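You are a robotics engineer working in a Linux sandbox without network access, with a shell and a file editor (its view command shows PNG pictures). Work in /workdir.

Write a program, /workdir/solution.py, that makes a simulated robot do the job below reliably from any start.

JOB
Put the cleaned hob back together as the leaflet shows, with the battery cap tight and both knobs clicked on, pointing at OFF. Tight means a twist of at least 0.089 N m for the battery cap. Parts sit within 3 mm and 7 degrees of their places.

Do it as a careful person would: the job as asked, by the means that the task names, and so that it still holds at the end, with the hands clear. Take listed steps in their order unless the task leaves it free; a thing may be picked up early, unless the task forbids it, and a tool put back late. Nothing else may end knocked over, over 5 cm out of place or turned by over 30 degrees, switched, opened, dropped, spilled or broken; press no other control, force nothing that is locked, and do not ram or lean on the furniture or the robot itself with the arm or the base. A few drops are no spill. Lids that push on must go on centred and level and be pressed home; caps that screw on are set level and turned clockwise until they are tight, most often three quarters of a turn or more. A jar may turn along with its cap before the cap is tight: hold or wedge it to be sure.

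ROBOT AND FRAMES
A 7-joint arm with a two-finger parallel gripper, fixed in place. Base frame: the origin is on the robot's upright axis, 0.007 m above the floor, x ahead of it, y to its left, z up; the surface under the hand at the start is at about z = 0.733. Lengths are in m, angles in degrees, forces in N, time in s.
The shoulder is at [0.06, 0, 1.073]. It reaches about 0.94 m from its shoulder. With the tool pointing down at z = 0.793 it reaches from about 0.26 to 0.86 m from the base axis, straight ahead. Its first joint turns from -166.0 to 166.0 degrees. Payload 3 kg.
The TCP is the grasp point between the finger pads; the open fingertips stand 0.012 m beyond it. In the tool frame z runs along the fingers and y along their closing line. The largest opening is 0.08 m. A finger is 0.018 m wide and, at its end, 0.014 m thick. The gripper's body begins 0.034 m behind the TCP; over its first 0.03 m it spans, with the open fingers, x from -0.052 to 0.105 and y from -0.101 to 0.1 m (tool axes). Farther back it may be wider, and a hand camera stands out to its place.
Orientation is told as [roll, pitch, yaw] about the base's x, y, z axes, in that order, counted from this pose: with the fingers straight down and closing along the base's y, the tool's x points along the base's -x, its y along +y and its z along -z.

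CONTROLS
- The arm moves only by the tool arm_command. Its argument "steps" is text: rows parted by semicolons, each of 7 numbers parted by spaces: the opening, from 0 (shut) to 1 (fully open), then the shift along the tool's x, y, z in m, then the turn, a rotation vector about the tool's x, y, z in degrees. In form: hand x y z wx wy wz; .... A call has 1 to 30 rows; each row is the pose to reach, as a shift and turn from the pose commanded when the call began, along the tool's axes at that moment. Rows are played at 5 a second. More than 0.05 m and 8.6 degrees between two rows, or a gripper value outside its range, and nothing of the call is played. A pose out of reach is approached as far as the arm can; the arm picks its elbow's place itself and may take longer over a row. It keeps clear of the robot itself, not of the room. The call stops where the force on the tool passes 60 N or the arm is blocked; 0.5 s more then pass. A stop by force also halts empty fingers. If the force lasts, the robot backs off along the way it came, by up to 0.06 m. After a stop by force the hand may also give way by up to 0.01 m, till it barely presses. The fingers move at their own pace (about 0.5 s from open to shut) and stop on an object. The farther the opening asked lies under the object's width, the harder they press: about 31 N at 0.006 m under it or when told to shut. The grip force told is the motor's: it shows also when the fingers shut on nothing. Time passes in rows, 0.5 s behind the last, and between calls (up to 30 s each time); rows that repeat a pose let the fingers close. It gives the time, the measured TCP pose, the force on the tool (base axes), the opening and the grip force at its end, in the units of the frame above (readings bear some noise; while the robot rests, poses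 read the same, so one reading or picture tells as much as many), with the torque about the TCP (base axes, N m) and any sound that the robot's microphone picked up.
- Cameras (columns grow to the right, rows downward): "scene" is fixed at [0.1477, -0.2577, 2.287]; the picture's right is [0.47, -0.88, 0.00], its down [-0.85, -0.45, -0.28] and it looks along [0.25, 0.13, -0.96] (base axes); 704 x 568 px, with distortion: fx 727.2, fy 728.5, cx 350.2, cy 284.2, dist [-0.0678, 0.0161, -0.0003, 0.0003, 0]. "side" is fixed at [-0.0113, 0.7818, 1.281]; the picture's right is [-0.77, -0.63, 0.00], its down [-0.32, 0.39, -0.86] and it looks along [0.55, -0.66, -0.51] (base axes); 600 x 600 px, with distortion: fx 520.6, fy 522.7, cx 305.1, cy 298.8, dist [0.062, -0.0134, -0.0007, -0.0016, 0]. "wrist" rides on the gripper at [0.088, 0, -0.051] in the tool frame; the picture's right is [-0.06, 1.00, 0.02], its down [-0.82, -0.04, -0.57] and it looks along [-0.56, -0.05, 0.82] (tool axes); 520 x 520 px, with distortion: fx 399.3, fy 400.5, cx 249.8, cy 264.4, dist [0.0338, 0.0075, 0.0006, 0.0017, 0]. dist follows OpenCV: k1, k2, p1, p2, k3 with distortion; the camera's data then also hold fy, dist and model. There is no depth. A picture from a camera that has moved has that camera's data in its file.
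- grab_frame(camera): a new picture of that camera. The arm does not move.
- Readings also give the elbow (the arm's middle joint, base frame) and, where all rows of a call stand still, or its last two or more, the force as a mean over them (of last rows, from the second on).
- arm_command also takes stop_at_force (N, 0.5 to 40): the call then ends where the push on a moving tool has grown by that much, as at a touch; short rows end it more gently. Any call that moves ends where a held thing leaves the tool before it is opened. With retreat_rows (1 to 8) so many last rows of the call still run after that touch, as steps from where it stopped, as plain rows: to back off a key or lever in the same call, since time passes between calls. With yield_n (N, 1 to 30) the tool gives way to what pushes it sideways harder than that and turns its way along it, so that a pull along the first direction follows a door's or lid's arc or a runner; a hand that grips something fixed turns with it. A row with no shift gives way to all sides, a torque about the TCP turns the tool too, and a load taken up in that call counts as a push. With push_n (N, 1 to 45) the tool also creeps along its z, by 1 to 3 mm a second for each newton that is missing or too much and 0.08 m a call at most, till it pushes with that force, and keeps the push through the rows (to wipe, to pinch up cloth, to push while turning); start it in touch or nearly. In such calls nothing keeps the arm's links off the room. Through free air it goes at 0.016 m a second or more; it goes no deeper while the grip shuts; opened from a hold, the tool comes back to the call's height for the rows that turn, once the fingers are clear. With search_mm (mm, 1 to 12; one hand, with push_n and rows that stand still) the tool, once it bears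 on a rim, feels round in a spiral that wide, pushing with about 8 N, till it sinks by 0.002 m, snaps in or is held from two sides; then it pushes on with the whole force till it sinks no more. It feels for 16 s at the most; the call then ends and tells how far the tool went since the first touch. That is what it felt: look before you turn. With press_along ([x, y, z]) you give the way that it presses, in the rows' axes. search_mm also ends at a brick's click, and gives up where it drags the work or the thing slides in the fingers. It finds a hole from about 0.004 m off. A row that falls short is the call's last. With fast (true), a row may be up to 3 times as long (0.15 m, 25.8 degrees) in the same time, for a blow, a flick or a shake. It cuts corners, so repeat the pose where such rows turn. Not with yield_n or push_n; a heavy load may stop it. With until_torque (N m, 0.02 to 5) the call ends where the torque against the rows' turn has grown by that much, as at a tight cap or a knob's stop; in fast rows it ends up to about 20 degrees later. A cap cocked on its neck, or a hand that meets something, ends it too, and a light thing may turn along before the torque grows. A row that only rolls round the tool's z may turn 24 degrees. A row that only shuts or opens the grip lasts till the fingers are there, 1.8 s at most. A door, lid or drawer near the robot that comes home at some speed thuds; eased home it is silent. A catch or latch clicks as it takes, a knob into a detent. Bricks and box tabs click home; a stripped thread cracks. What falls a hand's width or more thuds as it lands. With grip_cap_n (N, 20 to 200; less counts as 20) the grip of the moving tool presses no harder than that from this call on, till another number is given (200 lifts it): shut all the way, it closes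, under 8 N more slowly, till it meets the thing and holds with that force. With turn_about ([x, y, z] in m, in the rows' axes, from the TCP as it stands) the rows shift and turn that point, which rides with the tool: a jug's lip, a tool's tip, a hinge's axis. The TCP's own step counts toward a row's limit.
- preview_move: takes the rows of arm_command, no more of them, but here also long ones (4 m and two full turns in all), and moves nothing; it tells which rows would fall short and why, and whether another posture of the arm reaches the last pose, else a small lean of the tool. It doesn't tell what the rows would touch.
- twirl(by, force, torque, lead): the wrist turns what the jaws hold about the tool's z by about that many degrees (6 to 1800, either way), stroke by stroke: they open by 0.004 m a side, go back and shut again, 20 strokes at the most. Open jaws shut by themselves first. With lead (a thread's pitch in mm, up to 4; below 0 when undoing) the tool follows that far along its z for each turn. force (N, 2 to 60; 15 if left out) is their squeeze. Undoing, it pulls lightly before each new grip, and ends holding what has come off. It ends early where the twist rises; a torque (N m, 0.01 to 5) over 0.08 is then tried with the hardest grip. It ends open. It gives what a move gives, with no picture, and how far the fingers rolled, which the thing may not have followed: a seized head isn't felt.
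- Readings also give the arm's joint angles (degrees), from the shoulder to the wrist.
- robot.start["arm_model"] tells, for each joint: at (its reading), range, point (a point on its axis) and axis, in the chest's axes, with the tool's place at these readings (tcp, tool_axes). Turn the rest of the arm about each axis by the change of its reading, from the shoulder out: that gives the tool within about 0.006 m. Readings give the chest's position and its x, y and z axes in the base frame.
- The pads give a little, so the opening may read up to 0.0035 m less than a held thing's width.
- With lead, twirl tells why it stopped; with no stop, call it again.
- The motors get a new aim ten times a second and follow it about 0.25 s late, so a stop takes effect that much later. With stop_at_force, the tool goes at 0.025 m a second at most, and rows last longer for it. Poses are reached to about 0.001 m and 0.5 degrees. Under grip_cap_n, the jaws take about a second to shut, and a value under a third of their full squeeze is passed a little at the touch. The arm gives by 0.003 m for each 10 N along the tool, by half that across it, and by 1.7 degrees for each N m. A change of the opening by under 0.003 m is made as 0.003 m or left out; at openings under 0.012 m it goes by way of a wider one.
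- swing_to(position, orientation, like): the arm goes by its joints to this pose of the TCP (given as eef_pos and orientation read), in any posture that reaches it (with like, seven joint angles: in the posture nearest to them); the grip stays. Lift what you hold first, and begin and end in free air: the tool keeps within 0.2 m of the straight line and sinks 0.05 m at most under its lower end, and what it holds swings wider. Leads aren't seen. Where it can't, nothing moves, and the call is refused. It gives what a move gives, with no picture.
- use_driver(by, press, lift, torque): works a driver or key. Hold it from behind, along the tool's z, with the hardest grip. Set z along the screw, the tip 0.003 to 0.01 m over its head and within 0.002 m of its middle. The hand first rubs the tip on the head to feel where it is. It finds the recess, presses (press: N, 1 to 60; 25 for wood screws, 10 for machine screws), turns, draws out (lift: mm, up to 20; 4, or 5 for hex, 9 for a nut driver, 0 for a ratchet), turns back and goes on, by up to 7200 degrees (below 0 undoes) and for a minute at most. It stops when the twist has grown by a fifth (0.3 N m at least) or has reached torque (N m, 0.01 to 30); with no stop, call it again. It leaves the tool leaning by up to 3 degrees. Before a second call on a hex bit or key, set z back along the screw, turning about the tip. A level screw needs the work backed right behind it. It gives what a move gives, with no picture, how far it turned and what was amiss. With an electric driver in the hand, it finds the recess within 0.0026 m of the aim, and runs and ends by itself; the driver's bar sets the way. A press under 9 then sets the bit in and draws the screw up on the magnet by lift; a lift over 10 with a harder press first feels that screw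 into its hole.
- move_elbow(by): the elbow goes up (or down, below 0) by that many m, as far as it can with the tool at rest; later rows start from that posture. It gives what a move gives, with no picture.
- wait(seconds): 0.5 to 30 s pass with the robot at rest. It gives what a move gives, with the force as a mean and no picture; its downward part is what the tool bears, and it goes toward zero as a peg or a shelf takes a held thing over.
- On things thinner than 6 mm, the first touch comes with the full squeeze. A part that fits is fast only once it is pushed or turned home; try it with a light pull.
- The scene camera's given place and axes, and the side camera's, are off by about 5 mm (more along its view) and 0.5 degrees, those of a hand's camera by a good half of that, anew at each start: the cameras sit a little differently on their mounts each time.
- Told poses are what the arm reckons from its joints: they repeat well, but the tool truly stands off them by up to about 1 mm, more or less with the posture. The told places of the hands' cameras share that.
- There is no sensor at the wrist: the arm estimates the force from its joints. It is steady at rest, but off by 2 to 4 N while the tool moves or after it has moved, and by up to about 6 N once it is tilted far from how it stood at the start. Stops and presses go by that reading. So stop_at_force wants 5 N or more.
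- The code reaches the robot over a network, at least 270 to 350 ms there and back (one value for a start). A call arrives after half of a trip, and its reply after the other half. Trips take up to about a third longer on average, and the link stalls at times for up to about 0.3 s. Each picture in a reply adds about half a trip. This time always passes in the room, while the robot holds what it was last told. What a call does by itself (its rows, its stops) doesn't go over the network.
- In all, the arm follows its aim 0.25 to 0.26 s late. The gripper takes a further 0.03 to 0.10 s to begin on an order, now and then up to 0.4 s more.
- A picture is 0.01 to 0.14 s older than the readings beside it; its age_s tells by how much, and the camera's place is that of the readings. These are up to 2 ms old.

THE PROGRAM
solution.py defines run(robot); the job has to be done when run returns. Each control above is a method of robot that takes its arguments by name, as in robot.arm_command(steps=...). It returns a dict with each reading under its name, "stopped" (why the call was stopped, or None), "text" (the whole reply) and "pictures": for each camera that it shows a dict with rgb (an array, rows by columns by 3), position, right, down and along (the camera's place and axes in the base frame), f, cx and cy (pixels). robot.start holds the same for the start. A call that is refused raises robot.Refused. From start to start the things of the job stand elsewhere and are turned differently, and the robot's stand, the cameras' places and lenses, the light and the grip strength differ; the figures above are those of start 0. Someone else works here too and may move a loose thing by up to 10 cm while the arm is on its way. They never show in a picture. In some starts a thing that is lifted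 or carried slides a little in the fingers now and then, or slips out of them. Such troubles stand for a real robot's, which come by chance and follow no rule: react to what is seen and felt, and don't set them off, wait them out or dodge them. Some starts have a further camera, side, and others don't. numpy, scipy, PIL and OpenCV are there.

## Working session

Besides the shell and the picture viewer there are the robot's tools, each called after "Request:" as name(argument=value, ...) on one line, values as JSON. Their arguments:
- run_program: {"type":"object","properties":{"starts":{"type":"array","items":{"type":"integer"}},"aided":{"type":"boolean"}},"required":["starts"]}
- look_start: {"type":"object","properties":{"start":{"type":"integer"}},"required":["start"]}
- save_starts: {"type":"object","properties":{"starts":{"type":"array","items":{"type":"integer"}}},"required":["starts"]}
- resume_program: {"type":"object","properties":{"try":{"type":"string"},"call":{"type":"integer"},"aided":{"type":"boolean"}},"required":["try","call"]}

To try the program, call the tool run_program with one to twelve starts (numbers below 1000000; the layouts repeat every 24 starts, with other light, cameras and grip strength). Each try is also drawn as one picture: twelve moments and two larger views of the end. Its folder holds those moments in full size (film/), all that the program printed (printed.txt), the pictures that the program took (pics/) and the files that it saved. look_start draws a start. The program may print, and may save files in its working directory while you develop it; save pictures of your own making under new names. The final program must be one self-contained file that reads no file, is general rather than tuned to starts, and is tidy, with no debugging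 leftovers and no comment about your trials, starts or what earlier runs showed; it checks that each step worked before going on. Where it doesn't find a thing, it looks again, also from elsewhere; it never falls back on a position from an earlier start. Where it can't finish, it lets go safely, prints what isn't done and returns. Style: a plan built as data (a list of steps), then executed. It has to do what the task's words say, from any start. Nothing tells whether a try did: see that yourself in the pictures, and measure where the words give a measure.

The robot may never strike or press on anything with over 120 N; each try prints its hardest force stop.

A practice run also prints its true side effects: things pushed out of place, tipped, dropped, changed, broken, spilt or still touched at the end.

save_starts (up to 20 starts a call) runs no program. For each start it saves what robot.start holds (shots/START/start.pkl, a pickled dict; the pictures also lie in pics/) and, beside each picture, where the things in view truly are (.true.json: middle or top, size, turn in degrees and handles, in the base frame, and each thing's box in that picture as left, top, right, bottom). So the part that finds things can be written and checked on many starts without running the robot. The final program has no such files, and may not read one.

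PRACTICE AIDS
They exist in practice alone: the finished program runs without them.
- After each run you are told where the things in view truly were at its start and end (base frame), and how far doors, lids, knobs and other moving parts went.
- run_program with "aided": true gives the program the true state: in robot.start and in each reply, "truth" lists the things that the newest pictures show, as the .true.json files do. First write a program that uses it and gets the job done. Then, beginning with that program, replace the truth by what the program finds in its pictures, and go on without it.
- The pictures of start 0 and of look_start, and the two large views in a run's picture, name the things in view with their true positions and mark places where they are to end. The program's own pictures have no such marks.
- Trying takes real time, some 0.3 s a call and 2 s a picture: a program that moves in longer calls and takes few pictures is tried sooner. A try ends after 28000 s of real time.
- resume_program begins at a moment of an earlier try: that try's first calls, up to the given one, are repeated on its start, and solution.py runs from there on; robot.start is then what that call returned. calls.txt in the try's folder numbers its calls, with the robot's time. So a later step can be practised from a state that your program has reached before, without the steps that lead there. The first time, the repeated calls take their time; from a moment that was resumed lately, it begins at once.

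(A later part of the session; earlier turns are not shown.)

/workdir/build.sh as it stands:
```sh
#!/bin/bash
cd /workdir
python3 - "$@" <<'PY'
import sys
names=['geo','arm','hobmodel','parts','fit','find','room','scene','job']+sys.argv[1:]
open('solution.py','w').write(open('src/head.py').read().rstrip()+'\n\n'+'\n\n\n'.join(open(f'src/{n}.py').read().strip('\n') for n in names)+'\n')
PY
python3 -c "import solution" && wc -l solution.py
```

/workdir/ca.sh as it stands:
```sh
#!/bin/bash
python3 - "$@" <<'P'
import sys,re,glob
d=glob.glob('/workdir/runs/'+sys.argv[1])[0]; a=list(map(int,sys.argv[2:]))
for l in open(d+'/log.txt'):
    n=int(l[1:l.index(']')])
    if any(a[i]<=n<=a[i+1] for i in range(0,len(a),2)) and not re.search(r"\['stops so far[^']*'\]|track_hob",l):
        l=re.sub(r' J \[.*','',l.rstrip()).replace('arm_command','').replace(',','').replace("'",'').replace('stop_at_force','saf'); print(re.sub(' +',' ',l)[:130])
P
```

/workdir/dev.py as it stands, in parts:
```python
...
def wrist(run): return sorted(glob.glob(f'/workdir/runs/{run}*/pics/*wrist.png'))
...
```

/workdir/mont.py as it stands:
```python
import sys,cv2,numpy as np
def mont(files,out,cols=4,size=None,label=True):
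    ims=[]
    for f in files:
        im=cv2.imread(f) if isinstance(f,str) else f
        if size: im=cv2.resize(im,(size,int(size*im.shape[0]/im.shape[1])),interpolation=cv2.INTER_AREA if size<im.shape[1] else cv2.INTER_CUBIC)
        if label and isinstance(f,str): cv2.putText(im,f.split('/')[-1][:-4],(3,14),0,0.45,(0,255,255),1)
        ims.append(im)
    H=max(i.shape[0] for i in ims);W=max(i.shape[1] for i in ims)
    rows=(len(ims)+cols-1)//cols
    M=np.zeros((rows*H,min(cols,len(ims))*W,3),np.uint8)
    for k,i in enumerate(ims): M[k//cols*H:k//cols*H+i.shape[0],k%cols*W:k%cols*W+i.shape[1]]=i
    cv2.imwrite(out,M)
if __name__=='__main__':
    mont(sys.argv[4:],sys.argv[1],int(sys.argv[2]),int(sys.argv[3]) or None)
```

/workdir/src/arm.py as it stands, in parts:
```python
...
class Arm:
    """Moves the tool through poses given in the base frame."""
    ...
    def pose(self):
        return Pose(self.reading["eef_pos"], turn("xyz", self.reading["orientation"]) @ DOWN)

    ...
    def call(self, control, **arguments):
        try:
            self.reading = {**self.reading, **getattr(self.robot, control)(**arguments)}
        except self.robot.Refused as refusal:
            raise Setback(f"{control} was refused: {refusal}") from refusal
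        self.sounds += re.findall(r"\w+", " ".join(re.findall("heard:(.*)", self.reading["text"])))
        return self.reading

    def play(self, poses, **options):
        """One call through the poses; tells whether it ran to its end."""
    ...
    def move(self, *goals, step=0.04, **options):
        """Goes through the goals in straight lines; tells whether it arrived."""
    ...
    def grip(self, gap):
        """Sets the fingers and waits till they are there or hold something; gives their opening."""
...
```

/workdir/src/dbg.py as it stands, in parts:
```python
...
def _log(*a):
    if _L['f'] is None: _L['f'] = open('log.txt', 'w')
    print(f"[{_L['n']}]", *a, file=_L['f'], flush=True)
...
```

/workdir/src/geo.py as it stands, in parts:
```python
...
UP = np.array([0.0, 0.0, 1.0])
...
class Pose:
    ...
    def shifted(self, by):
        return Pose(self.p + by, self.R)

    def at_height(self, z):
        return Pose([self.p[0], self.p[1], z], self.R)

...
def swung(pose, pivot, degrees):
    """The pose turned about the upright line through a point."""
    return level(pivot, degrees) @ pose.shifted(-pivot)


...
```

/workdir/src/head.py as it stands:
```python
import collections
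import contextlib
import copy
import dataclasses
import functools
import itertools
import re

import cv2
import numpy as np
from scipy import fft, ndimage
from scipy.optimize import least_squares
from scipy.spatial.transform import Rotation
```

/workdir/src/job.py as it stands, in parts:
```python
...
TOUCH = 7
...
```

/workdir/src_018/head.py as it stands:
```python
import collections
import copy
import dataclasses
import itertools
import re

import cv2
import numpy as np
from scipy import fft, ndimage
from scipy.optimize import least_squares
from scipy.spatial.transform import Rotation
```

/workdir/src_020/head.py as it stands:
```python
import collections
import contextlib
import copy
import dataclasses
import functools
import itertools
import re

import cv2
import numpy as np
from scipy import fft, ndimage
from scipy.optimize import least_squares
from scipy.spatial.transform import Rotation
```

```bash
cd /workdir && ./ca.sh 031_start130 418 442 497 512| grep -v "fit follow" | cut -c1-110 | head -60; grep -A0 "track_hob" runs/031_start130/log.txt | awk -F'[][]' '$2>=380 && $2<=445' | cut -c1-130
```

```text
[418] . {saf: 7} 930.5 [0.4234 0.4145 0.7668] [-0.1 5.0 82.0] F [1.5 0.2 -0.8] M 0.01 o 0.0431
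[419] . 932.0 [0.4234 0.4145 0.7669] [-0.1 5.0 82.0] F [1.5 0.2 -0.8] M 0.01 o 0.0335
[420] . 933.5 [0.4233 0.415 0.7872] [-0.1 5.0 82.0] F [-0.6 -0.7 -0.7] M -0.2 o 0.0335
[421] . 939.5 [0.4502 0.1156 0.8737] [-0.1 5.2 86.7] F [0.6 -0.9 0.9] M -0.07 o 0.0335
[422] . 941.6 [0.3648 0.0546 0.8903] [0.3 4.9 87.7] F [-0.4 0.2 -0.1] M -0.07 o 0.0335
[423] HELD knob [ 0.6 -0.1 -0.2] [0. 0. 0.]
[424] . 944.2 [0.3649 0.0544 0.8557] [-0.2 4.9 87.6] F [-0.3 -1.4 0.4] M 0.07 o 0.0335
[425] . {saf: 7} 946.4 [0.3633 0.0547 0.8502] [-0.1 5.0 87.7] F [0.0 0.0 2.5] M 0.11 o 0.0335
[425] ! [stopped in row 6: the force on the tool passed its limit at 60 N (the ]
[426] . 948.2 [0.3643 0.0544 0.8903] [0.0 5.0 87.7] F [-1.1 -1.8 0.3] M -0.18 o 0.0335
[427] HELD knob [ 0.1 0.1 -0.2] [0. 0. 0.]
[428] . 951.1 [0.3647 0.0544 0.8547] [-0.1 5.0 87.7] F [-0.2 -1.3 -0.2] M 0.02 o 0.0335
[429] . {saf: 7} 952.7 [0.364 0.0544 0.85] [0.0 5.0 87.7] F [1.0 -0.3 0.1] M 0.07 o 0.0335
[429] ! [stopped in row 4: the force on the tool passed its limit at 60 N (the ]
[430] . 954.6 [0.3639 0.0543 0.8898] [0.0 5.0 87.7] F [1.0 0.3 -0.7] M -0.04 o 0.0335
[431] HELD knob [ 0.1 0. -0.1] [0. 0. 0.]
[432] . 957.2 [0.364 0.0533 0.8555] [-0.1 5.0 87.7] F [0.5 -0.2 -0.4] M 0.02 o 0.0335
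[433] . {saf: 7} 959.3 [0.3646 0.0532 0.85] [0.0 5.0 87.7] F [1.2 -1.6 0.4] M -0.02 o 0.0335
[433] ! [stopped in row 6: the force on the tool changed by as much as was aske]
[434] . 961.1 [0.3646 0.053 0.8903] [0.0 5.0 87.7] F [0.2 1.1 -1.0] M -0.05 o 0.0335
[435] HELD knob [ 0. 0. -0.] [0. 0. 0.]
[436] . 963.7 [0.3646 0.0566 0.855] [0.0 5.0 87.7] F [1.0 -0.1 1.2] M 0.0 o 0.0335
[437] . {saf: 7} 965.5 [0.3642 0.0557 0.8505] [0.2 5.1 87.7] F [0.4 -1.5 -1.3] M 0.12 o 0.0335
[437] ! [stopped in row 4: the force on the tool passed its limit at 60 N (the ]
[438] . 967.2 [0.3636 0.0552 0.8908] [0.0 5.0 87.7] F [-1.1 1.3 -1.3] M -0.08 o 0.0335
[439] HELD knob [ 0. 0.1 -0.1] [0. 0. 0.]
[440] . 969.9 [0.3658 0.0551 0.8556] [-0.1 5.0 87.7] F [0.1 -0.9 0.3] M 0.15 o 0.0335
[441] . {saf: 7} 971.9 [0.3655 0.0542 0.8502] [0.0 5.0 87.7] F [-0.1 0.2 3.9] M 0.05 o 0.0335
[441] ! [stopped in row 6: the force on the tool changed by as much as was aske]
[442] . 973.8 [0.3656 0.0547 0.8907] [0.0 5.0 87.7] F [1.3 -1.9 -0.7] M -0.23 o 0.0335
[497] HELD knob [ 0. 0. -0.] [0. 0. 0.]
[498] . 1075.8 [0.3628 0.0557 0.8583] [-0.2 35.1 87.6] F [1.0 3.0 0.1] M -0.01 o 0.0335
[499] . {saf: 7} 1077.9 [0.3631 0.0556 0.8527] [-0.2 35.1 87.6] F [0.8 2.6 -1.7] M 0.07 o 0.0335
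[499] ! [stopped in row 6: the force on the tool changed by as much as was aske]
[500] . 1079.7 [0.3627 0.0552 0.8942] [-0.2 35.0 87.6] F [1.2 1.0 0.8] M -0.28 o 0.0335
[501] HELD knob [-0. -0. 0.] [0. 0. 0.]
[502] . 1082.5 [0.3635 0.0537 0.858] [0.5 35.3 87.4] F [1.9 0.9 -0.1] M 0.0 o 0.0335
[503] . {saf: 7} 1084.5 [0.3638 0.0542 0.8462] [0.5 35.1 87.5] F [0.1 3.4 -0.4] M 0.05 o 0.0335
[504] . {saf: 7} 1086.2 [0.3635 0.0544 0.8426] [-0.1 35.0 87.1] F [0.5 3.2 -0.9] M 0.03 o 0.0335
[505] . 1087.5 [0.3636 0.0533 0.8425] [-0.1 35.5 87.1] F [0.1 0.6 0.3] M 0.02 o 0.0394
[506] . 1089.3 [0.3634 0.0528 0.8673] [-0.1 35.4 87.1] F [0.3 1.0 -0.4] M -0.26 o 0.0394
[507] . 1090.6 [0.3639 0.0534 0.9322] [-0.1 35.3 87.1] F [2.5 2.4 1.2] M -0.31 o 0.0394
[508] . 1092.0 [0.3639 0.0539 0.932] [-0.1 35.2 87.2] F [2.2 1.3 0.8] M -0.23 o 0.0794
[510] . 1098.1 [0.389 0.044 0.9186] [5.8 3.1 148.5] F [1.0 -1.1 1.1] M -0.1 o 0.0794
[511] . 1100.1 [0.395 0.0419 0.9161] [0.0 -0.1 162.5] F [-0.4 -2.2 1.0] M 0.01 o 0.0794
[512] fit measure 2 search 20 d [-0.3 -0.5 -0.9] [0.2 0.4 3.2] sup 0.74/0.96 n 274
[512] INSPECT knob True [ 0.2 -0.3 -0.7] [-0.4 0.2 0.1]
[512] WAY knob [363.4 54.9 816.6] cost 4 width 33 lean 5>5 twist 77->77 slack 17 cpu 0.3 [-105. -108. 2.]
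[389]   fit track_hob 2 search 0 d [-0.6  1.5 -0.1] [ 0.   0.  -0.3] sup 0.90/0.85 n 430
[423]   fit track_hob 1 search 0 d [-0.3 -0.2  0.3] [0. 0. 0.] sup 0.98/0.98 n 44
[427]   fit track_hob 1 search 0 d [-0.4 -0.   0.3] [0. 0. 0.] sup 1.00/1.00 n 45
[431]   fit track_hob 1 search 0 d [-0.4 -0.1  0.3] [0. 0. 0.] sup 1.00/1.00 n 45
[435]   fit track_hob 1 search 0 d [-0.3 -0.3  0.2] [0. 0. 0.] sup 1.00/1.00 n 44
[439]   fit track_hob 1 search 0 d [-0.4 -0.2  0.3] [0. 0. 0.] sup 0.98/0.98 n 45
[443]   fit track_hob 1 search 0 d [-0.4 -0.2  0.3] [0.  0.  0.1] sup 0.98/0.98 n 44
```

```bash
cd /workdir && cat > tries.py <<'EOF'
import glob,re,sys,collections
S=collections.defaultdict(list)
for f in sorted(sum((glob.glob(f'runs/{p}*/log.txt') for p in sys.argv[1:]),[])):
    cur=None
    for l in open(f):
        m=re.search(r'WAY ([a-z -]+) \[.*lean (\d+)>(\d+)',l)
        if m: cur=[m[1],0,m[3]]
        if ' HELD ' in l and cur: cur[1]+=1
        if cur and cur[1] and ('INSPECT' in l or 'SETBACK' in l):
            S[cur[0]].append((cur[1],f.split('start')[1].split('/')[0],cur[2])); cur=None
for k,v in S.items(): print(k,len(v),' '.join(f'{n}x({s},{p}°)' for n,s,p in v if n>1))
EOF
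python3 tries.py 015 016 018 019 020 031
```

```text
knob 28 3x(125,0°) 7x(128,0°) 8x(130,5°) 7x(130,35°) 3x(130,0°) 3x(133,25°)
battery 18 
battery cap 19 2x(126,35°) 4x(131,10°)
wide-holed drip bowl 19 
narrow-holed drip bowl 23 2x(130,14°) 5x(132,14°) 8x(127,14°) 2x(128,14°)
large burner head 22 2x(127,15°)
small burner head 18 3x(135,0°)
large flame ring 18 
small flame ring 18 2x(126,0°)
large burner cap 18 
small burner cap 19 
pan support 20 2x(128,0°)
```

```bash
cd /workdir && cat > src/x3.py <<'EOF'
def run(robot):
    arm = Arm(robot); arm.gap = 0
    over = arm.aim
    for off in ((0, 0), (1.5, 0), (0, -1.5), (-2, 1), (0.7, 0.7), (-1, -1)):
        top = over.shifted([off[0] / 1000, off[1] / 1000, 0]); goal = top.at_height(0.8385)
        arm.move(top, step=0.003)
        if not arm.move(goal, step=0.001, stop_at_force=TOUCH):
            arm.play([arm.aim] * 3, push_n=8, search_mm=3)
            _log('TEXT', [l for l in arm.reading['text'].split('\n') if 'search' in l or 'felt' in l or 'touch' in l])
        arm.aim = arm.pose
        arm.move(arm.aim.at_height(over.p[2]), step=0.003)
EOF
./build.sh dbg res x3
```

```text
1827 solution.py
```

Request:
resume_program(try="031_start130", call=424)

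```text
start 130: the program ran to its end; ended at 1007 s after 24 calls; force stops 1, the hardest at 78 N; side effects: hob knob large is still touched; picture: runs/032_start130/film.png
truly, at the start (base frame, m): demonstration hob middle [0.467, -0.057, 0.792], turned -92.0 degrees; wide-holed drip bowl middle [0.638, 0.27, 0.75], turned -165.0 degrees; large burner head middle [0.642, -0.555, 0.753], turned -138.0 degrees; large flame ring middle [0.698, -0.283, 0.749], turned -170.0 degrees; large burner cap middle [0.727, 0.047, 0.751], turned -167.0 degrees; pan support middle [0.399, 0.279, 0.773], turned -93.0 degrees; narrow-holed drip bowl middle [0.612, -0.401, 0.75], turned -75.0 degrees; small burner head middle [0.616, 0.544, 0.753], turned -9.0 degrees; small flame ring middle [0.678, -0.124, 0.749], turned 120.0 degrees; small burner cap middle [0.831, -0.389, 0.751], turned 80.0 degrees; pan support middle [0.43, -0.405, 0.773], turned -95.0 degrees; spark battery middle [0.298, -0.419, 0.769], turned 61.0 degrees; gas knob middle [0.41, 0.507, 0.756], turned -109.0 degrees; gas knob middle [0.467, -0.63, 0.756], turned -143.0 degrees; battery cap middle [0.524, 0.364, 0.755], turned -72.0 degrees
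truly, at the end (base frame, m): demonstration hob middle [0.466, -0.055, 0.792], turned -92.0 degrees; wide-holed drip bowl middle [0.512, 0.047, 0.82], turned 176.0 degrees; large burner head middle [0.511, 0.048, 0.829], turned -96.0 degrees; large flame ring middle [0.512, 0.048, 0.839], turned -142.0 degrees; large burner cap middle [0.512, 0.047, 0.847], turned -155.0 degrees; pan support middle [0.399, 0.279, 0.773], turned -93.0 degrees; narrow-holed drip bowl middle [0.502, -0.163, 0.82], turned -35.0 degrees; small burner head middle [0.502, -0.162, 0.829], turned -93.0 degrees; small flame ring middle [0.503, -0.162, 0.839], turned -18.0 degrees; small burner cap middle [0.503, -0.162, 0.847], turned -58.0 degrees; pan support middle [0.43, -0.405, 0.773], turned -95.0 degrees; spark battery middle [0.359, -0.051, 0.809], turned 110.0 degrees; gas knob middle [0.362, 0.054, 0.846], turned -94.0 degrees; gas knob middle [0.467, -0.63, 0.756], turned -143.0 degrees; battery cap middle [0.358, -0.051, 0.827], turned -150.0 degrees
```

```bash
cd /workdir && ./ca.sh 032_start130 0 30 | sed 's/the force on the tool changed by.*/touch/' | grep -v TEXT | cut -c1-125; grep TEXT runs/032*/log.txt | cut -c1-260
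```

```text
[1] . 945.4 [0.3649 0.0543 0.856] [-0.1 4.9 87.7] F [-0.2 -1.4 0.2] M 0.08 o 0.0335
[2] . {saf: 7} 948.2 [0.3644 0.0543 0.85] [-0.2 4.9 87.7] F [1.0 -0.8 -1.0] M -0.08 o 0.0335
[2] ! [stopped in row 10: touch
[3] . {push_n: 8 search_mm: 3} 952.1 [0.3635 0.0537 0.8403] [-0.3 4.9 87.6] F [1.3 0.4 1.1] M 0.05 o 0.0335
[3] ! [the tool went since the first touch: [-0.0007 -0.0007 -0.0097] stopped in row 3: it sank and bears again or is held fr
[4] . 954.2 [0.364 0.0535 0.855] [-0.3 4.9 87.5] F [1.2 0.9 0.0] M -0.1 o 0.0335
[5] . 955.2 [0.3664 0.0545 0.856] [-0.3 4.9 87.6] F [0.3 0.7 2.4] M -0.04 o 0.0335
[6] . {saf: 7} 957.6 [0.3669 0.0548 0.8514] [-0.3 4.9 87.6] F [-0.3 -1.6 5.1] M 0.11 o 0.0335
[6] ! [stopped in row 8: the force on the tool passed its limit at 78 N (the ]
[7] . {push_n: 8 search_mm: 3} 962.4 [0.3638 0.0533 0.8398] [-0.6 4.8 87.6] F [1.0 1.2 0.0] M 0.05 o 0.0335
[7] ! [the tool went since the first touch: [-0.0031 -0.0012 -0.0115] stopped in row 3: it sank and bears again or is held fr
[8] . 964.5 [0.3644 0.0533 0.8557] [-0.6 4.8 87.6] F [1.2 1.7 0.8] M -0.12 o 0.0335
[9] . 965.5 [0.3649 0.0526 0.8555] [-0.1 4.8 87.6] F [0.6 -0.7 0.3] M 0.06 o 0.0335
[10] . {saf: 7} 968.4 [0.3651 0.0529 0.8498] [-0.1 4.8 87.6] F [0.4 -1.1 1.2] M 0.07 o 0.0335
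[10] ! [stopped in row 10: touch
[11] . {push_n: 8 search_mm: 3} 971.6 [0.3641 0.0534 0.8395] [-0.4 4.7 87.5] F [-0.2 -0.8 -0.6] M 0.09 o 0.0335
[11] ! [the tool went since the first touch: [-0.0006 0.0004 -0.0097] stopped in row 3: it sank and bears again or is held fr
[12] . 973.7 [0.364 0.0534 0.8553] [-0.3 4.7 87.5] F [1.0 -1.8 -0.4] M -0.16 o 0.0335
[13] . 974.8 [0.3633 0.0557 0.8565] [-0.4 4.7 87.5] F [0.9 -1.1 0.2] M -0.15 o 0.0335
[14] . {saf: 7} 977.6 [0.3641 0.055 0.8503] [-0.4 4.7 87.5] F [0.4 0.4 0.4] M 0.14 o 0.0335
[14] ! [stopped in row 10: touch
[15] . {push_n: 8 search_mm: 3} 981.7 [0.3642 0.0536 0.8397] [-0.7 5.0 87.5] F [0.0 0.8 4.6] M 0.07 o 0.0335
[15] ! [the tool went since the first touch: [0.0002 -0.0014 -0.0107] stopped in row 3: it sank and bears again or is held fr
[16] . 983.7 [0.3638 0.0536 0.8553] [-0.7 5.0 87.5] F [0.3 0.4 -0.8] M -0.06 o 0.0335
[17] . 984.8 [0.366 0.0551 0.8564] [-0.2 5.0 87.5] F [0.3 -0.3 -1.2] M -0.04 o 0.0335
[18] . {saf: 7} 987.4 [0.3654 0.0551 0.8506] [-0.2 5.0 87.6] F [1.6 -0.6 -1.3] M 0.13 o 0.0335
[18] ! [stopped in row 9: touch
[19] . {push_n: 8 search_mm: 3} 991.4 [0.364 0.0534 0.8397] [-0.5 4.8 87.5] F [-1.8 -1.8 -0.9] M -0.04 o 0.0335
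[19] ! [the tool went since the first touch: [-0.0016 -0.0017 -0.0108] stopped in row 3: it sank and bears again or is held f
[20] . 993.5 [0.364 0.0535 0.856] [-0.5 4.8 87.5] F [0.2 0.9 -1.2] M -0.17 o 0.0335
[21] . 994.5 [0.364 0.0535 0.8559] [-0.5 4.8 87.6] F [0.2 0.9 -1.2] M -0.17 o 0.0335
[22] . {saf: 7} 999.2 [0.3645 0.0536 0.8396] [0.0 4.8 87.6] F [-0.2 -0.8 4.9] M 0.02 o 0.0335
[22] ! [stopped in row 18: touch
[23] . {push_n: 8 search_mm: 3} 1004.8 [0.3632 0.0536 0.8396] [-1.1 4.6 87.4] F [2.2 1.1 0.1] M 0.03 o 0.0335
[23] ! [the tool went since the first touch: [-0.0011 0.0004 0.0002] stopped in row 3: it sank and bears again or is held fro
[24] . 1006.8 [0.3628 0.0536 0.8556] [-1.0 4.7 87.5] F [2.6 -0.5 1.5] M -0.13 o 0.0335
[3] TEXT ['the tool went since the first touch: [-0.0007, -0.0007, -0.0097]']
[7] TEXT ['the tool went since the first touch: [-0.0031, -0.0012, -0.0115]']
[11] TEXT ['the tool went since the first touch: [-0.0006, 0.0004, -0.0097]']
[15] TEXT ['the tool went since the first touch: [0.0002, -0.0014, -0.0107]']
[19] TEXT ['the tool went since the first touch: [-0.0016, -0.0017, -0.0108]']
[23] TEXT ['the tool went since the first touch: [-0.0011, 0.0004, 0.0002]']
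```

```bash
cd /workdir && cat > held.py <<'EOF'
import glob,re,sys,collections,numpy as np
np.set_printoptions(precision=2,suppress=True)
S=collections.defaultdict(list); I=collections.defaultdict(list); M=collections.defaultdict(list)
vec=lambda s:np.array(s.split(),float)
for f in sorted(sum((glob.glob(f'runs/{p}*/log.txt') for p in sys.argv[1:]),[])):
    first=False
    for l in open(f):
        m=re.search(r'WAY ([a-z -]+) \[',l)
        if m: first=True; k=m[1]
        m=re.search(r'HELD ([a-z -]+) \[(.*?)\]',l)
        if m and first: S[m[1]].append(vec(m[2])); first=False
        m=re.search(r'INSPECT ([a-z -]+) True \[(.*?)\] \[(.*?)\]',l)
        if m: I[m[1]].append(np.r_[vec(m[2]),vec(m[3])])
        m=re.search(r'fit measure 2 search 0 d \[(.*?)\]',l)
        if m: M[k].append(vec(m[1])[2])
mad=lambda v:1.48*np.median(np.abs(v-np.median(v,0)),0)
for k,v in S.items(): print(k[:14].ljust(14),len(v),np.median(v,0),mad(v),'z',np.median(M[k]),'insp',np.median(I[k],0),mad(I[k]))
EOF
python3 held.py 020 031
```

```text
wide-holed dri 19 [-1.  -1.5 -0.9] [3.85 0.59 2.22] z 0.3 insp [ 0.3  0.4  0.2  0.2 -0.4 -0.1] [0.74 0.89 0.15 0.3  0.15 0.15]
narrow-holed d 23 [ 0.4 -0.9 -0.7] [3.4  1.33 1.33] z 0.5 insp [ 0.   0.4  0.2 -0.1 -0.4  0. ] [0.59 0.59 0.3  0.15 0.15 0.  ]
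large burner h 22 [ 0.2 -0.2 -0.2] [0.44 0.59 0.3 ] z -0.1 insp [0.  0.3 0.2 0.  0.1 0. ] [0.3  0.3  0.15 0.44 0.3  0.44]
small burner h 18 [ 0.3   0.05 -0.25] [0.3  0.52 0.37] z -0.1 insp [-0.3   0.35  0.2   0.    0.1   0.2 ] [0.44 0.22 0.3  0.44 0.3  0.3 ]
large flame ri 18 [ 0.1  -0.3   0.05] [0.44 0.37 0.37] z 0.7 insp [-0.3  0.7  0.3 -0.1  0.1  0. ] [0.52 0.67 0.22 0.22 0.37 0.  ]
small flame ri 18 [ 0.3  0.  -0.1] [0.44 0.3  0.22] z 0.75 insp [-0.95  0.95  0.25  0.15  0.35  0.  ] [0.67 0.67 0.37 0.44 0.52 0.  ]
large burner c 18 [ 0.   -0.05 -0.1 ] [0.3  0.22 0.3 ] z -0.09999999999999999 insp [-0.05  0.75  0.    0.    0.65  0.  ] [0.52 0.89 0.37 0.44 0.44 0.  ]
small burner c 20 [ 0.   -0.5   0.15] [0.15 0.3  0.37] z -0.4 insp [-0.35  0.9  -0.2   0.    0.15  0.  ] [0.67 0.44 0.15 0.59 0.52 0.  ]
battery        18 [-0.15 -0.3  -0.2 ] [0.22 0.44 0.15] z -0.2 insp [ 0.4  0.1  0.1  0.4 -0.3  0. ] [0.3  0.3  0.15 0.3  0.44 0.  ]
battery cap    17 [ 0.  -0.3 -0.4] [0.44 0.44 0.3 ] z -0.3 insp [-0.2  0.  -0.6  0.1  0.4  0. ] [0.15 0.15 0.3  0.44 0.3  0.15]
knob           26 [ 0.  -0.2 -0.1] [0.37 0.3  0.37] z 0.25 insp [ 0.   -0.05 -0.4   0.1  -0.25 -0.85] [0.15 0.22 0.3  0.44 0.37 1.11]
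pan support    20 [ 0.   -0.55  0.  ] [0.3  0.59 0.22] z 0.2 insp [-0.1   0.2   0.2   0.1  -0.2   0.05] [0.59 0.3  0.15 0.15 0.15 0.07]
```

```bash
cd /workdir && cat > src/x3.py <<'EOF'
def run(robot):
    arm = Arm(robot); arm.gap = 0
    top = arm.aim
    rng = np.random.default_rng(1)
    for k in range(60):
        arm.gap = 0.0366
        ok = arm.play([arm.aim] * 2)
        if not ok or np.linalg.norm(arm.force) > 6 or abs(arm.opening - 0.0366) > 0.001:
            _log('GLITCH', k); arm.call("grab_frame", camera="wrist"); return
        arm.move(top.shifted(-0.0028 * UP))
        arm.grip(0)
        arm.move(top.shifted([*rng.normal(0, 0.0003, 2), 0]))
    _log('GLITCH none'); arm.call("grab_frame", camera="wrist")
EOF
./build.sh dbg res x3
```

```text
1829 solution.py
```

Request:
resume_program(try="031_start131", call=314)

```text
start 131: the program ran to its end; ended at 657 s after 2 calls; force stops 1, the hardest at 97 N; side effects: hob battery cap is still touched; picture: runs/033_start131/film.png
truly, at the start (base frame, m): demonstration hob middle [0.438, 0.101, 0.798], turned -91.0 degrees; wide-holed drip bowl middle [0.667, -0.211, 0.757], turned -108.0 degrees; large burner head middle [0.692, -0.044, 0.759], turned -41.0 degrees; large flame ring middle [0.784, -0.2, 0.756], turned -116.0 degrees; large burner cap middle [0.638, 0.139, 0.757], turned -135.0 degrees; pan support middle [0.343, 0.452, 0.779], turned -85.0 degrees; narrow-holed drip bowl middle [0.587, 0.458, 0.757], turned -95.0 degrees; small burner head middle [0.725, -0.34, 0.759], turned -169.0 degrees; small flame ring middle [0.747, 0.422, 0.756], turned 99.0 degrees; small burner cap middle [0.403, 0.592, 0.757], turned 158.0 degrees; pan support middle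 [0.369, -0.333, 0.779], turned -170.0 degrees; spark battery middle [0.346, -0.479, 0.775], turned 10.0 degrees; gas knob middle [0.584, -0.478, 0.763], turned -154.0 degrees; gas knob middle [0.895, -0.147, 0.763], turned 126.0 degrees; battery cap middle [0.259, 0.585, 0.762], turned 105.0 degrees
truly, at the end (base frame, m): demonstration hob middle [0.445, 0.094, 0.798], turned -90.0 degrees; wide-holed drip bowl middle [0.487, 0.198, 0.827], turned -46.0 degrees; large burner head middle [0.486, 0.198, 0.835], turned -90.0 degrees; large flame ring middle [0.487, 0.197, 0.846], turned -87.0 degrees; large burner cap middle [0.487, 0.198, 0.853], turned 134.0 degrees; pan support middle [0.343, 0.452, 0.779], turned -85.0 degrees; narrow-holed drip bowl middle [0.486, -0.013, 0.827], turned -148.0 degrees; small burner head middle [0.485, -0.013, 0.835], turned -88.0 degrees; small flame ring middle [0.486, -0.013, 0.846], turned 152.0 degrees; small burner cap middle [0.487, -0.014, 0.853], turned 104.0 degrees; pan support middle [0.369, -0.333, 0.779], turned -170.0 degrees; spark battery middle [0.338, 0.094, 0.815], turned 115.0 degrees; gas knob middle [0.584, -0.478, 0.763], turned -154.0 degrees; gas knob middle [0.895, -0.147, 0.763], turned 126.0 degrees; battery cap middle [0.339, 0.095, 0.841], turned -13.0 degrees
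```

```bash
cd /workdir && grep GLITCH runs/033*/log.txt; tail -8 runs/033*/log.txt | sed 's/ J \[.*//' | cut -c1-150
```

```text
[1] GLITCH 0
[1]    . arm_command  656.1 [0.3276, 0.1019, 0.8446] [0.2, 15.0, -11.6] F [-2.3, -3.1, 0.9] M -0.11 o 0.0371
[1]   ! ['stopped in row 1: the force on the tool passed its limit at 97 N (the '] 
[1] GLITCH 0
```

```bash
cd /workdir && sed -i 's/^    for k in range(60):/    arm.move(top.shifted([0.0002, -0.0002, -0.0005]))\n    for k in range(60):/' src/x3.py && ./build.sh dbg res x3
```

```text
1830 solution.py
```

Request:
resume_program(try="031_start131", call=314)

```text
start 131: the program ran to its end; ended at 949 s after 242 calls; force stops 0; side effects: hob battery cap is still touched; picture: runs/034_start131/film.png
truly, at the start (base frame, m): demonstration hob middle [0.438, 0.101, 0.798], turned -91.0 degrees; wide-holed drip bowl middle [0.667, -0.211, 0.757], turned -108.0 degrees; large burner head middle [0.692, -0.044, 0.759], turned -41.0 degrees; large flame ring middle [0.784, -0.2, 0.756], turned -116.0 degrees; large burner cap middle [0.638, 0.139, 0.757], turned -135.0 degrees; pan support middle [0.343, 0.452, 0.779], turned -85.0 degrees; narrow-holed drip bowl middle [0.587, 0.458, 0.757], turned -95.0 degrees; small burner head middle [0.725, -0.34, 0.759], turned -169.0 degrees; small flame ring middle [0.747, 0.422, 0.756], turned 99.0 degrees; small burner cap middle [0.403, 0.592, 0.757], turned 158.0 degrees; pan support middle [0.369, -0.333, 0.779], turned -170.0 degrees; spark battery middle [0.346, -0.479, 0.775], turned 10.0 degrees; gas knob middle [0.584, -0.478, 0.763], turned -154.0 degrees; gas knob middle [0.895, -0.147, 0.763], turned 126.0 degrees; battery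 cap middle [0.259, 0.585, 0.762], turned 105.0 degrees
truly, at the end (base frame, m): demonstration hob middle [0.438, 0.1, 0.798], turned -91.0 degrees; wide-holed drip bowl middle [0.481, 0.205, 0.827], turned -48.0 degrees; large burner head middle [0.48, 0.205, 0.835], turned -91.0 degrees; large flame ring middle [0.481, 0.206, 0.846], turned -87.0 degrees; large burner cap middle [0.481, 0.205, 0.853], turned 133.0 degrees; pan support middle [0.343, 0.452, 0.779], turned -85.0 degrees; narrow-holed drip bowl middle [0.476, -0.006, 0.827], turned -146.0 degrees; small burner head middle [0.476, -0.006, 0.835], turned -91.0 degrees; small flame ring middle [0.477, -0.006, 0.846], turned 143.0 degrees; small burner cap middle [0.478, -0.006, 0.853], turned 98.0 degrees; pan support middle [0.369, -0.333, 0.779], turned -170.0 degrees; gas knob middle [0.584, -0.478, 0.763], turned -154.0 degrees; gas knob middle [0.895, -0.147, 0.763], turned 126.0 degrees; battery cap middle [0.329, 0.103, 0.837], turned -92.0 degrees
```

```bash
cd /workdir && grep GLITCH runs/034*/log.txt; tail -8 runs/034*/log.txt | sed 's/ J \[.*//' | cut -c1-150; python3 - <<'EOF'
import cv2,glob
from mont import mont
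ims=[cv2.imread(sorted(glob.glob(f'runs/{r}*/pics/*wrist.png'))[-1])[300:520,160:380] for r in ('033','034')]
mont(ims,'v/a1.png',2,440)
EOF
```

```text
[241] GLITCH none
[235]    . arm_command  941.3 [0.3291, 0.1033, 0.8429] [0.3, 14.4, -11.6] F [1.3, -0.5, 0.4] M 0.12 o 0.0364
[236]    . arm_command  942.6 [0.3288, 0.1026, 0.8433] [-0.1, 14.8, -11.7] F [-0.8, -5.4, 1.6] M 0.02 o 0.0292
[237]    . arm_command  943.6 [0.3287, 0.1026, 0.8434] [0.0, 14.8, -11.7] F [1.6, -0.9, -4.4] M 0.02 o 0.0292
[238]    . arm_command  945.4 [0.3288, 0.1026, 0.8434] [-0.1, 14.8, -11.7] F [0.1, -1.0, 0.1] M 0.02 o 0.0371
[239]    . arm_command  946.4 [0.3288, 0.1023, 0.8424] [0.3, 14.5, -11.0] F [1.1, -0.8, 1.2] M 0.07 o 0.0371
[240]    . arm_command  947.8 [0.3288, 0.1023, 0.8425] [0.2, 14.5, -11.1] F [0.7, -0.2, 1.4] M 0.06 o 0.0296
[241]    . arm_command  948.8 [0.3288, 0.1023, 0.8425] [0.2, 14.6, -11.6] F [2.6, 0.5, -6.7] M 0.05 o 0.0296
[241] GLITCH none
```

View /workdir/v/a1.png

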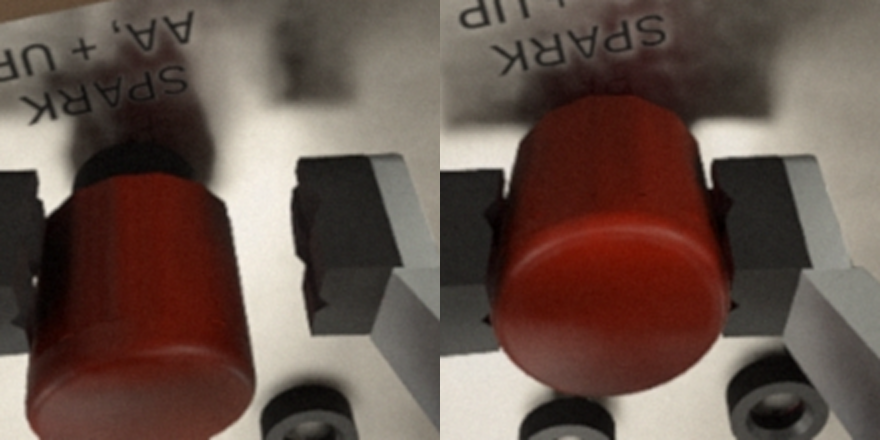

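```bash
cd /workdir && cat > src/x3.py <<'EOF'
def run(robot):
    arm = Arm(robot); arm.gap = 0
    top = arm.aim; axis = np.array([0.329, 0.1028, 0.8])
    rng = np.random.default_rng(1)
    for k in range(140):
        mode = k // 70
        seat = top.shifted(-0.0028 * UP)
        at = swung(seat, axis, rng.uniform(-15, 15)).shifted([*rng.normal(0, 0.0003, 2), 0])
        arm.move(at.shifted(0.007 * UP), step=0.003)
        arm.move(at.shifted(0.0028 * mode * UP), step=0.001, stop_at_force=7)
        z, o, F = arm.pose.p[2], arm.opening, arm.force
        arm.gap = 0.0366
        ok = arm.play([arm.aim] * 2)
        _log('CYCLE', k, z, o, F)
        if not ok or np.linalg.norm(arm.force) > 6 or abs(arm.opening - 0.0366) > 0.001:
            _log('GLITCH', k); arm.call("grab_frame", camera="wrist"); return
        at = swung(seat, axis, rng.uniform(-35, -5))
        arm.move(at)
        arm.grip(0)
        arm.move(swung(at, axis, 45).shifted(0.001 * UP))
        arm.move(swung(at, axis, 45).shifted(0.007 * UP), step=0.0015, stop_at_force=8)
    _log('GLITCH none'); arm.call("grab_frame", camera="wrist")
EOF
./build.sh dbg res x3
```

```text
1838 solution.py
```

Request:
resume_program(try="031_start131", call=314)

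```text
start 131: the program ran to its end; ended at 2364 s after 981 calls; force stops 4, the hardest at 63 N; side effects: hob battery cap on the floor; hob body is still touched; picture: runs/035_start131/film.png
truly, at the start (base frame, m): demonstration hob middle [0.438, 0.101, 0.798], turned -91.0 degrees; wide-holed drip bowl middle [0.667, -0.211, 0.757], turned -108.0 degrees; large burner head middle [0.692, -0.044, 0.759], turned -41.0 degrees; large flame ring middle [0.784, -0.2, 0.756], turned -116.0 degrees; large burner cap middle [0.638, 0.139, 0.757], turned -135.0 degrees; pan support middle [0.343, 0.452, 0.779], turned -85.0 degrees; narrow-holed drip bowl middle [0.587, 0.458, 0.757], turned -95.0 degrees; small burner head middle [0.725, -0.34, 0.759], turned -169.0 degrees; small flame ring middle [0.747, 0.422, 0.756], turned 99.0 degrees; small burner cap middle [0.403, 0.592, 0.757], turned 158.0 degrees; pan support middle [0.369, -0.333, 0.779], turned -170.0 degrees; spark battery middle [0.346, -0.479, 0.775], turned 10.0 degrees; gas knob middle [0.584, -0.478, 0.763], turned -154.0 degrees; gas knob middle [0.895, -0.147, 0.763], turned 126.0 degrees; battery cap middle [0.259, 0.585, 0.762], turned 105.0 degrees
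truly, at the end (base frame, m): demonstration hob middle [0.433, 0.106, 0.798], turned -89.0 degrees; wide-holed drip bowl middle [0.473, 0.213, 0.827], turned -48.0 degrees; large burner head middle [0.471, 0.213, 0.835], turned -91.0 degrees; large flame ring middle [0.472, 0.213, 0.846], turned -87.0 degrees; large burner cap middle [0.472, 0.212, 0.853], turned 134.0 degrees; pan support middle [0.343, 0.452, 0.779], turned -85.0 degrees; narrow-holed drip bowl middle [0.474, 0.002, 0.827], turned -146.0 degrees; small burner head middle [0.474, 0.002, 0.835], turned -89.0 degrees; small flame ring middle [0.474, 0.003, 0.846], turned 145.0 degrees; small burner cap middle [0.474, 0.004, 0.853], turned 99.0 degrees; pan support middle [0.369, -0.333, 0.779], turned -170.0 degrees; spark battery middle [0.324, 0.105, 0.815], turned 59.0 degrees; gas knob middle [0.584, -0.478, 0.763], turned -154.0 degrees; gas knob middle [0.895, -0.147, 0.763], turned 126.0 degrees; battery cap middle [2.976, 1.664, 0.025], turned -115.0 degrees
```

```bash
cd /workdir && grep GLITCH runs/035*/log.txt; grep CYCLE runs/035*/log.txt | awk 'NR%8==1' | cut -c1-80; grep '!' runs/035*/log.txt | sed 's/.*row [0-9]*//' | cut -c1-60 | sort | uniq -c; tail -8 runs/035*/log.txt | sed 's/ J \[.*//' | cut -c1-150
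```

```text
[980] GLITCH none
[3] CYCLE 0 0.8415 0.0299 [ 1.1 -0.3 -1.5]
[59] CYCLE 8 0.8427 0.0218 [-0.4 -1.  -0.3]
[115] CYCLE 16 0.8463 0.0126 [ 5.5 -2.1  0.5]
[171] CYCLE 24 0.8459 0.0126 [ 2.   0.5 -0.2]
[227] CYCLE 32 0.8454 0.0126 [ 1.3 -5.3 -0.6]
[283] CYCLE 40 0.8455 0.0126 [ 2.6  3.4 -0.3]
[339] CYCLE 48 0.8455 0.0116 [ 0.6  0.  -0.2]
[395] CYCLE 56 0.8456 0.0116 [ 2.1  0.8 -0.6]
[451] CYCLE 64 0.8455 0.0126 [ 2.8  2.  -0.5]
[507] CYCLE 72 0.8455 0.0126 [ 1.8 -3.6  3.5]
[563] CYCLE 80 0.8417 0.0218 [ 0.9  6.9 -8. ]
[619] CYCLE 88 0.8458 0.0126 [-1.7  4.6  3.5]
[675] CYCLE 96 0.8416 0.0218 [-1.8  0.6 -1.5]
[731] CYCLE 104 0.8453 0.0116 [ 3.4 -5.2 -0.4]
[787] CYCLE 112 0.8453 0.0126 [0.  0.4 1.9]
[843] CYCLE 120 0.8489 0.0119 [-1.2  0.7 -1.8]
[899] CYCLE 128 0.8444 0.0126 [ 3.1 -2.7 -0.9]
[955] CYCLE 136 0.8454 0.0116 [ 0.8  0.3 -0.9]
    213 : the force on the tool changed by as much as was aske'] 
      3 : the force on the tool passed its limit at 60 N (the '] 
      1 : the force on the tool passed its limit at 63 N (the '] 
      1 [47]   ! ['heard: thud, thud'] 
[976]    . arm_command  2356.6 [0.3296, 0.1019, 0.8453] [0.1, 14.5, -24.1] F [0.8, -1.0, -1.3] M 0.15 o 0.0364
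[976] CYCLE 139 0.8452 0.0126 [ 2.9 -4.2  1.6]
[977]    . arm_command  2358.1 [0.3284, 0.1027, 0.8411] [0.3, 15.2, -42.6] F [0.7, -2.2, 0.4] M 0.14 o 0.0364
[978]    . arm_command  2359.5 [0.3271, 0.1022, 0.8405] [0.1, 15.3, -42.7] F [-1.9, -5.3, 1.7] M -0.07 o 0.0214
[979]    . arm_command  2361.9 [0.33, 0.1044, 0.8412] [0.2, 14.4, 1.7] F [3.2, 6.9, -2.3] M -0.32 o 0.0218
[980]    . arm_command {'stop_at_force': 8} 2363.5 [0.33, 0.1045, 0.8412] [0.2, 14.2, 2.1] F [2.4, 1.6, -0.7] M 0.0 o 0.0218
[980]   ! ['stopped in row 4: the force on the tool changed by as much as was aske'] 
[980] GLITCH none
```

```bash
cd /workdir && ./ca.sh 035_start131 1 15 33 48 | sed 's/the force on the tool changed by.*/touch/' | grep -v CYCLE| cut -c1-110
```

```text
[1] . 656.3 [0.3289 0.1028 0.8491] [0.2 14.7 -11.1] F [0.4 -0.5 -1.5] M -0.09 o 0.0299
[2] . {saf: 7} 658.9 [0.3291 0.1025 0.8415] [0.1 14.7 -11.1] F [1.1 -0.3 -1.5] M -0.04 o 0.0299
[2] ! [stopped in row 8: touch
[3] . 660.3 [0.3292 0.1025 0.8426] [0.2 14.7 -11.1] F [0.1 -0.2 -0.4] M 0.0 o 0.0371
[4] . 661.5 [0.3288 0.1024 0.8417] [0.4 15.0 -18.2] F [1.5 0.6 0.6] M -0.13 o 0.0371
[5] . 662.9 [0.3289 0.1023 0.8417] [0.2 15.0 -18.3] F [1.5 0.4 1.5] M -0.1 o 0.0299
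[6] . 665.4 [0.3287 0.1024 0.8425] [-0.1 14.9 25.7] F [-1.5 2.2 -0.2] M -0.75 o 0.0296
[7] . {saf: 8} 666.8 [0.3288 0.1025 0.8427] [-0.1 14.9 26.4] F [0.4 -0.8 -1.6] M -0.02 o 0.0296
[7] ! [stopped in row 3: touch
[8] . 669.2 [0.3293 0.1021 0.8488] [0.2 15.2 -16.7] F [2.1 -1.8 -0.1] M -0.12 o 0.0296
[9] . {saf: 7} 671.5 [0.3287 0.1023 0.8426] [0.1 15.2 -16.6] F [-0.1 -0.3 0.6] M 0.0 o 0.0296
[9] ! [stopped in row 7: touch
[10] . 672.8 [0.3286 0.1023 0.8427] [0.5 14.8 -16.5] F [1.2 0.0 0.1] M 0.02 o 0.0364
[11] . 674.2 [0.3294 0.1027 0.8415] [0.4 14.8 -34.2] F [1.1 -1.6 -0.8] M -0.04 o 0.0364
[12] . 675.6 [0.3293 0.1024 0.8416] [0.4 14.8 -34.1] F [-0.9 -2.2 0.1] M -0.03 o 0.0299
[13] . 678.0 [0.329 0.1025 0.8426] [0.2 14.5 9.3] F [1.1 -1.9 -0.4] M -0.91 o 0.0296
[14] . {saf: 8} 679.4 [0.329 0.1025 0.8426] [0.1 14.5 9.4] F [0.7 -3.8 2.5] M -0.65 o 0.0296
[14] ! [stopped in row 3: touch
[15] . 681.0 [0.3294 0.1023 0.8486] [0.3 15.0 -8.4] F [0.4 0.6 -1.1] M -0.13 o 0.0296
[33] . 712.9 [0.3286 0.1024 0.8423] [0.2 14.9 -38.9] F [0.7 -1.1 -0.2] M 0.1 o 0.0299
[34] . 715.2 [0.3297 0.1022 0.843] [0.1 14.8 5.1] F [-1.2 -1.1 4.7] M -0.6 o 0.0289
[35] . {saf: 8} 716.8 [0.3294 0.1022 0.8432] [0.1 14.8 5.9] F [0.6 -1.3 -0.7] M 0.06 o 0.0289
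[35] ! [stopped in row 4: touch
[36] . 718.0 [0.3292 0.1026 0.8487] [0.3 14.8 -3.4] F [1.9 -3.6 -0.4] M 0.04 o 0.0289
[37] . {saf: 7} 720.2 [0.3295 0.1023 0.8433] [0.2 14.8 -3.5] F [0.6 -1.1 1.0] M 0.14 o 0.0289
[37] ! [stopped in row 8: the force on the tool passed its limit at 63 N (the ]
[38] . 721.6 [0.3296 0.1023 0.8433] [0.2 14.8 -3.5] F [0.6 -0.2 -0.5] M 0.13 o 0.0371
[39] . 723.0 [0.3282 0.103 0.8421] [0.1 14.8 -17.3] F [1.9 -0.5 -0.8] M 0.08 o 0.0371
[40] . 724.4 [0.3282 0.1026 0.8413] [0.2 14.8 -17.2] F [1.5 -0.9 0.0] M 0.06 o 0.0299
[41] . 726.8 [0.3303 0.1032 0.842] [-0.1 14.7 26.4] F [2.9 3.0 -2.9] M -0.86 o 0.0296
[42] . {saf: 8} 728.8 [0.3288 0.102 0.849] [0.3 14.7 28.7] F [-0.6 0.1 -0.6] M -0.04 o 0.0296
[43] . 730.5 [0.3283 0.1019 0.8486] [0.5 14.8 2.9] F [0.7 0.0 -0.7] M 0.05 o 0.0296
[44] . {saf: 7} 732.1 [0.3284 0.1019 0.8486] [0.5 14.8 2.9] F [0.4 0.3 -0.6] M 0.09 o 0.0296
[44] ! [stopped in row 4: touch
[45] . 733.5 [0.3284 0.1019 0.8486] [0.5 14.7 2.4] F [0.3 0.2 0.0] M 0.09 o 0.0367
[46] . 735.6 [0.3291 0.1026 0.842] [-0.2 15.0 -38.6] F [2.0 -0.8 -0.1] M 0.05 o 0.0367
[47] . 737.0 [0.329 0.1025 0.842] [-0.2 15.0 -38.5] F [2.0 -1.9 0.1] M 0.05 o 0.0218
[47] ! [heard: thud thud]
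[48] . 739.4 [0.3294 0.1025 0.8421] [0.0 14.8 6.5] F [1.2 -1.5 -1.9] M -0.35 o 0.0218
```

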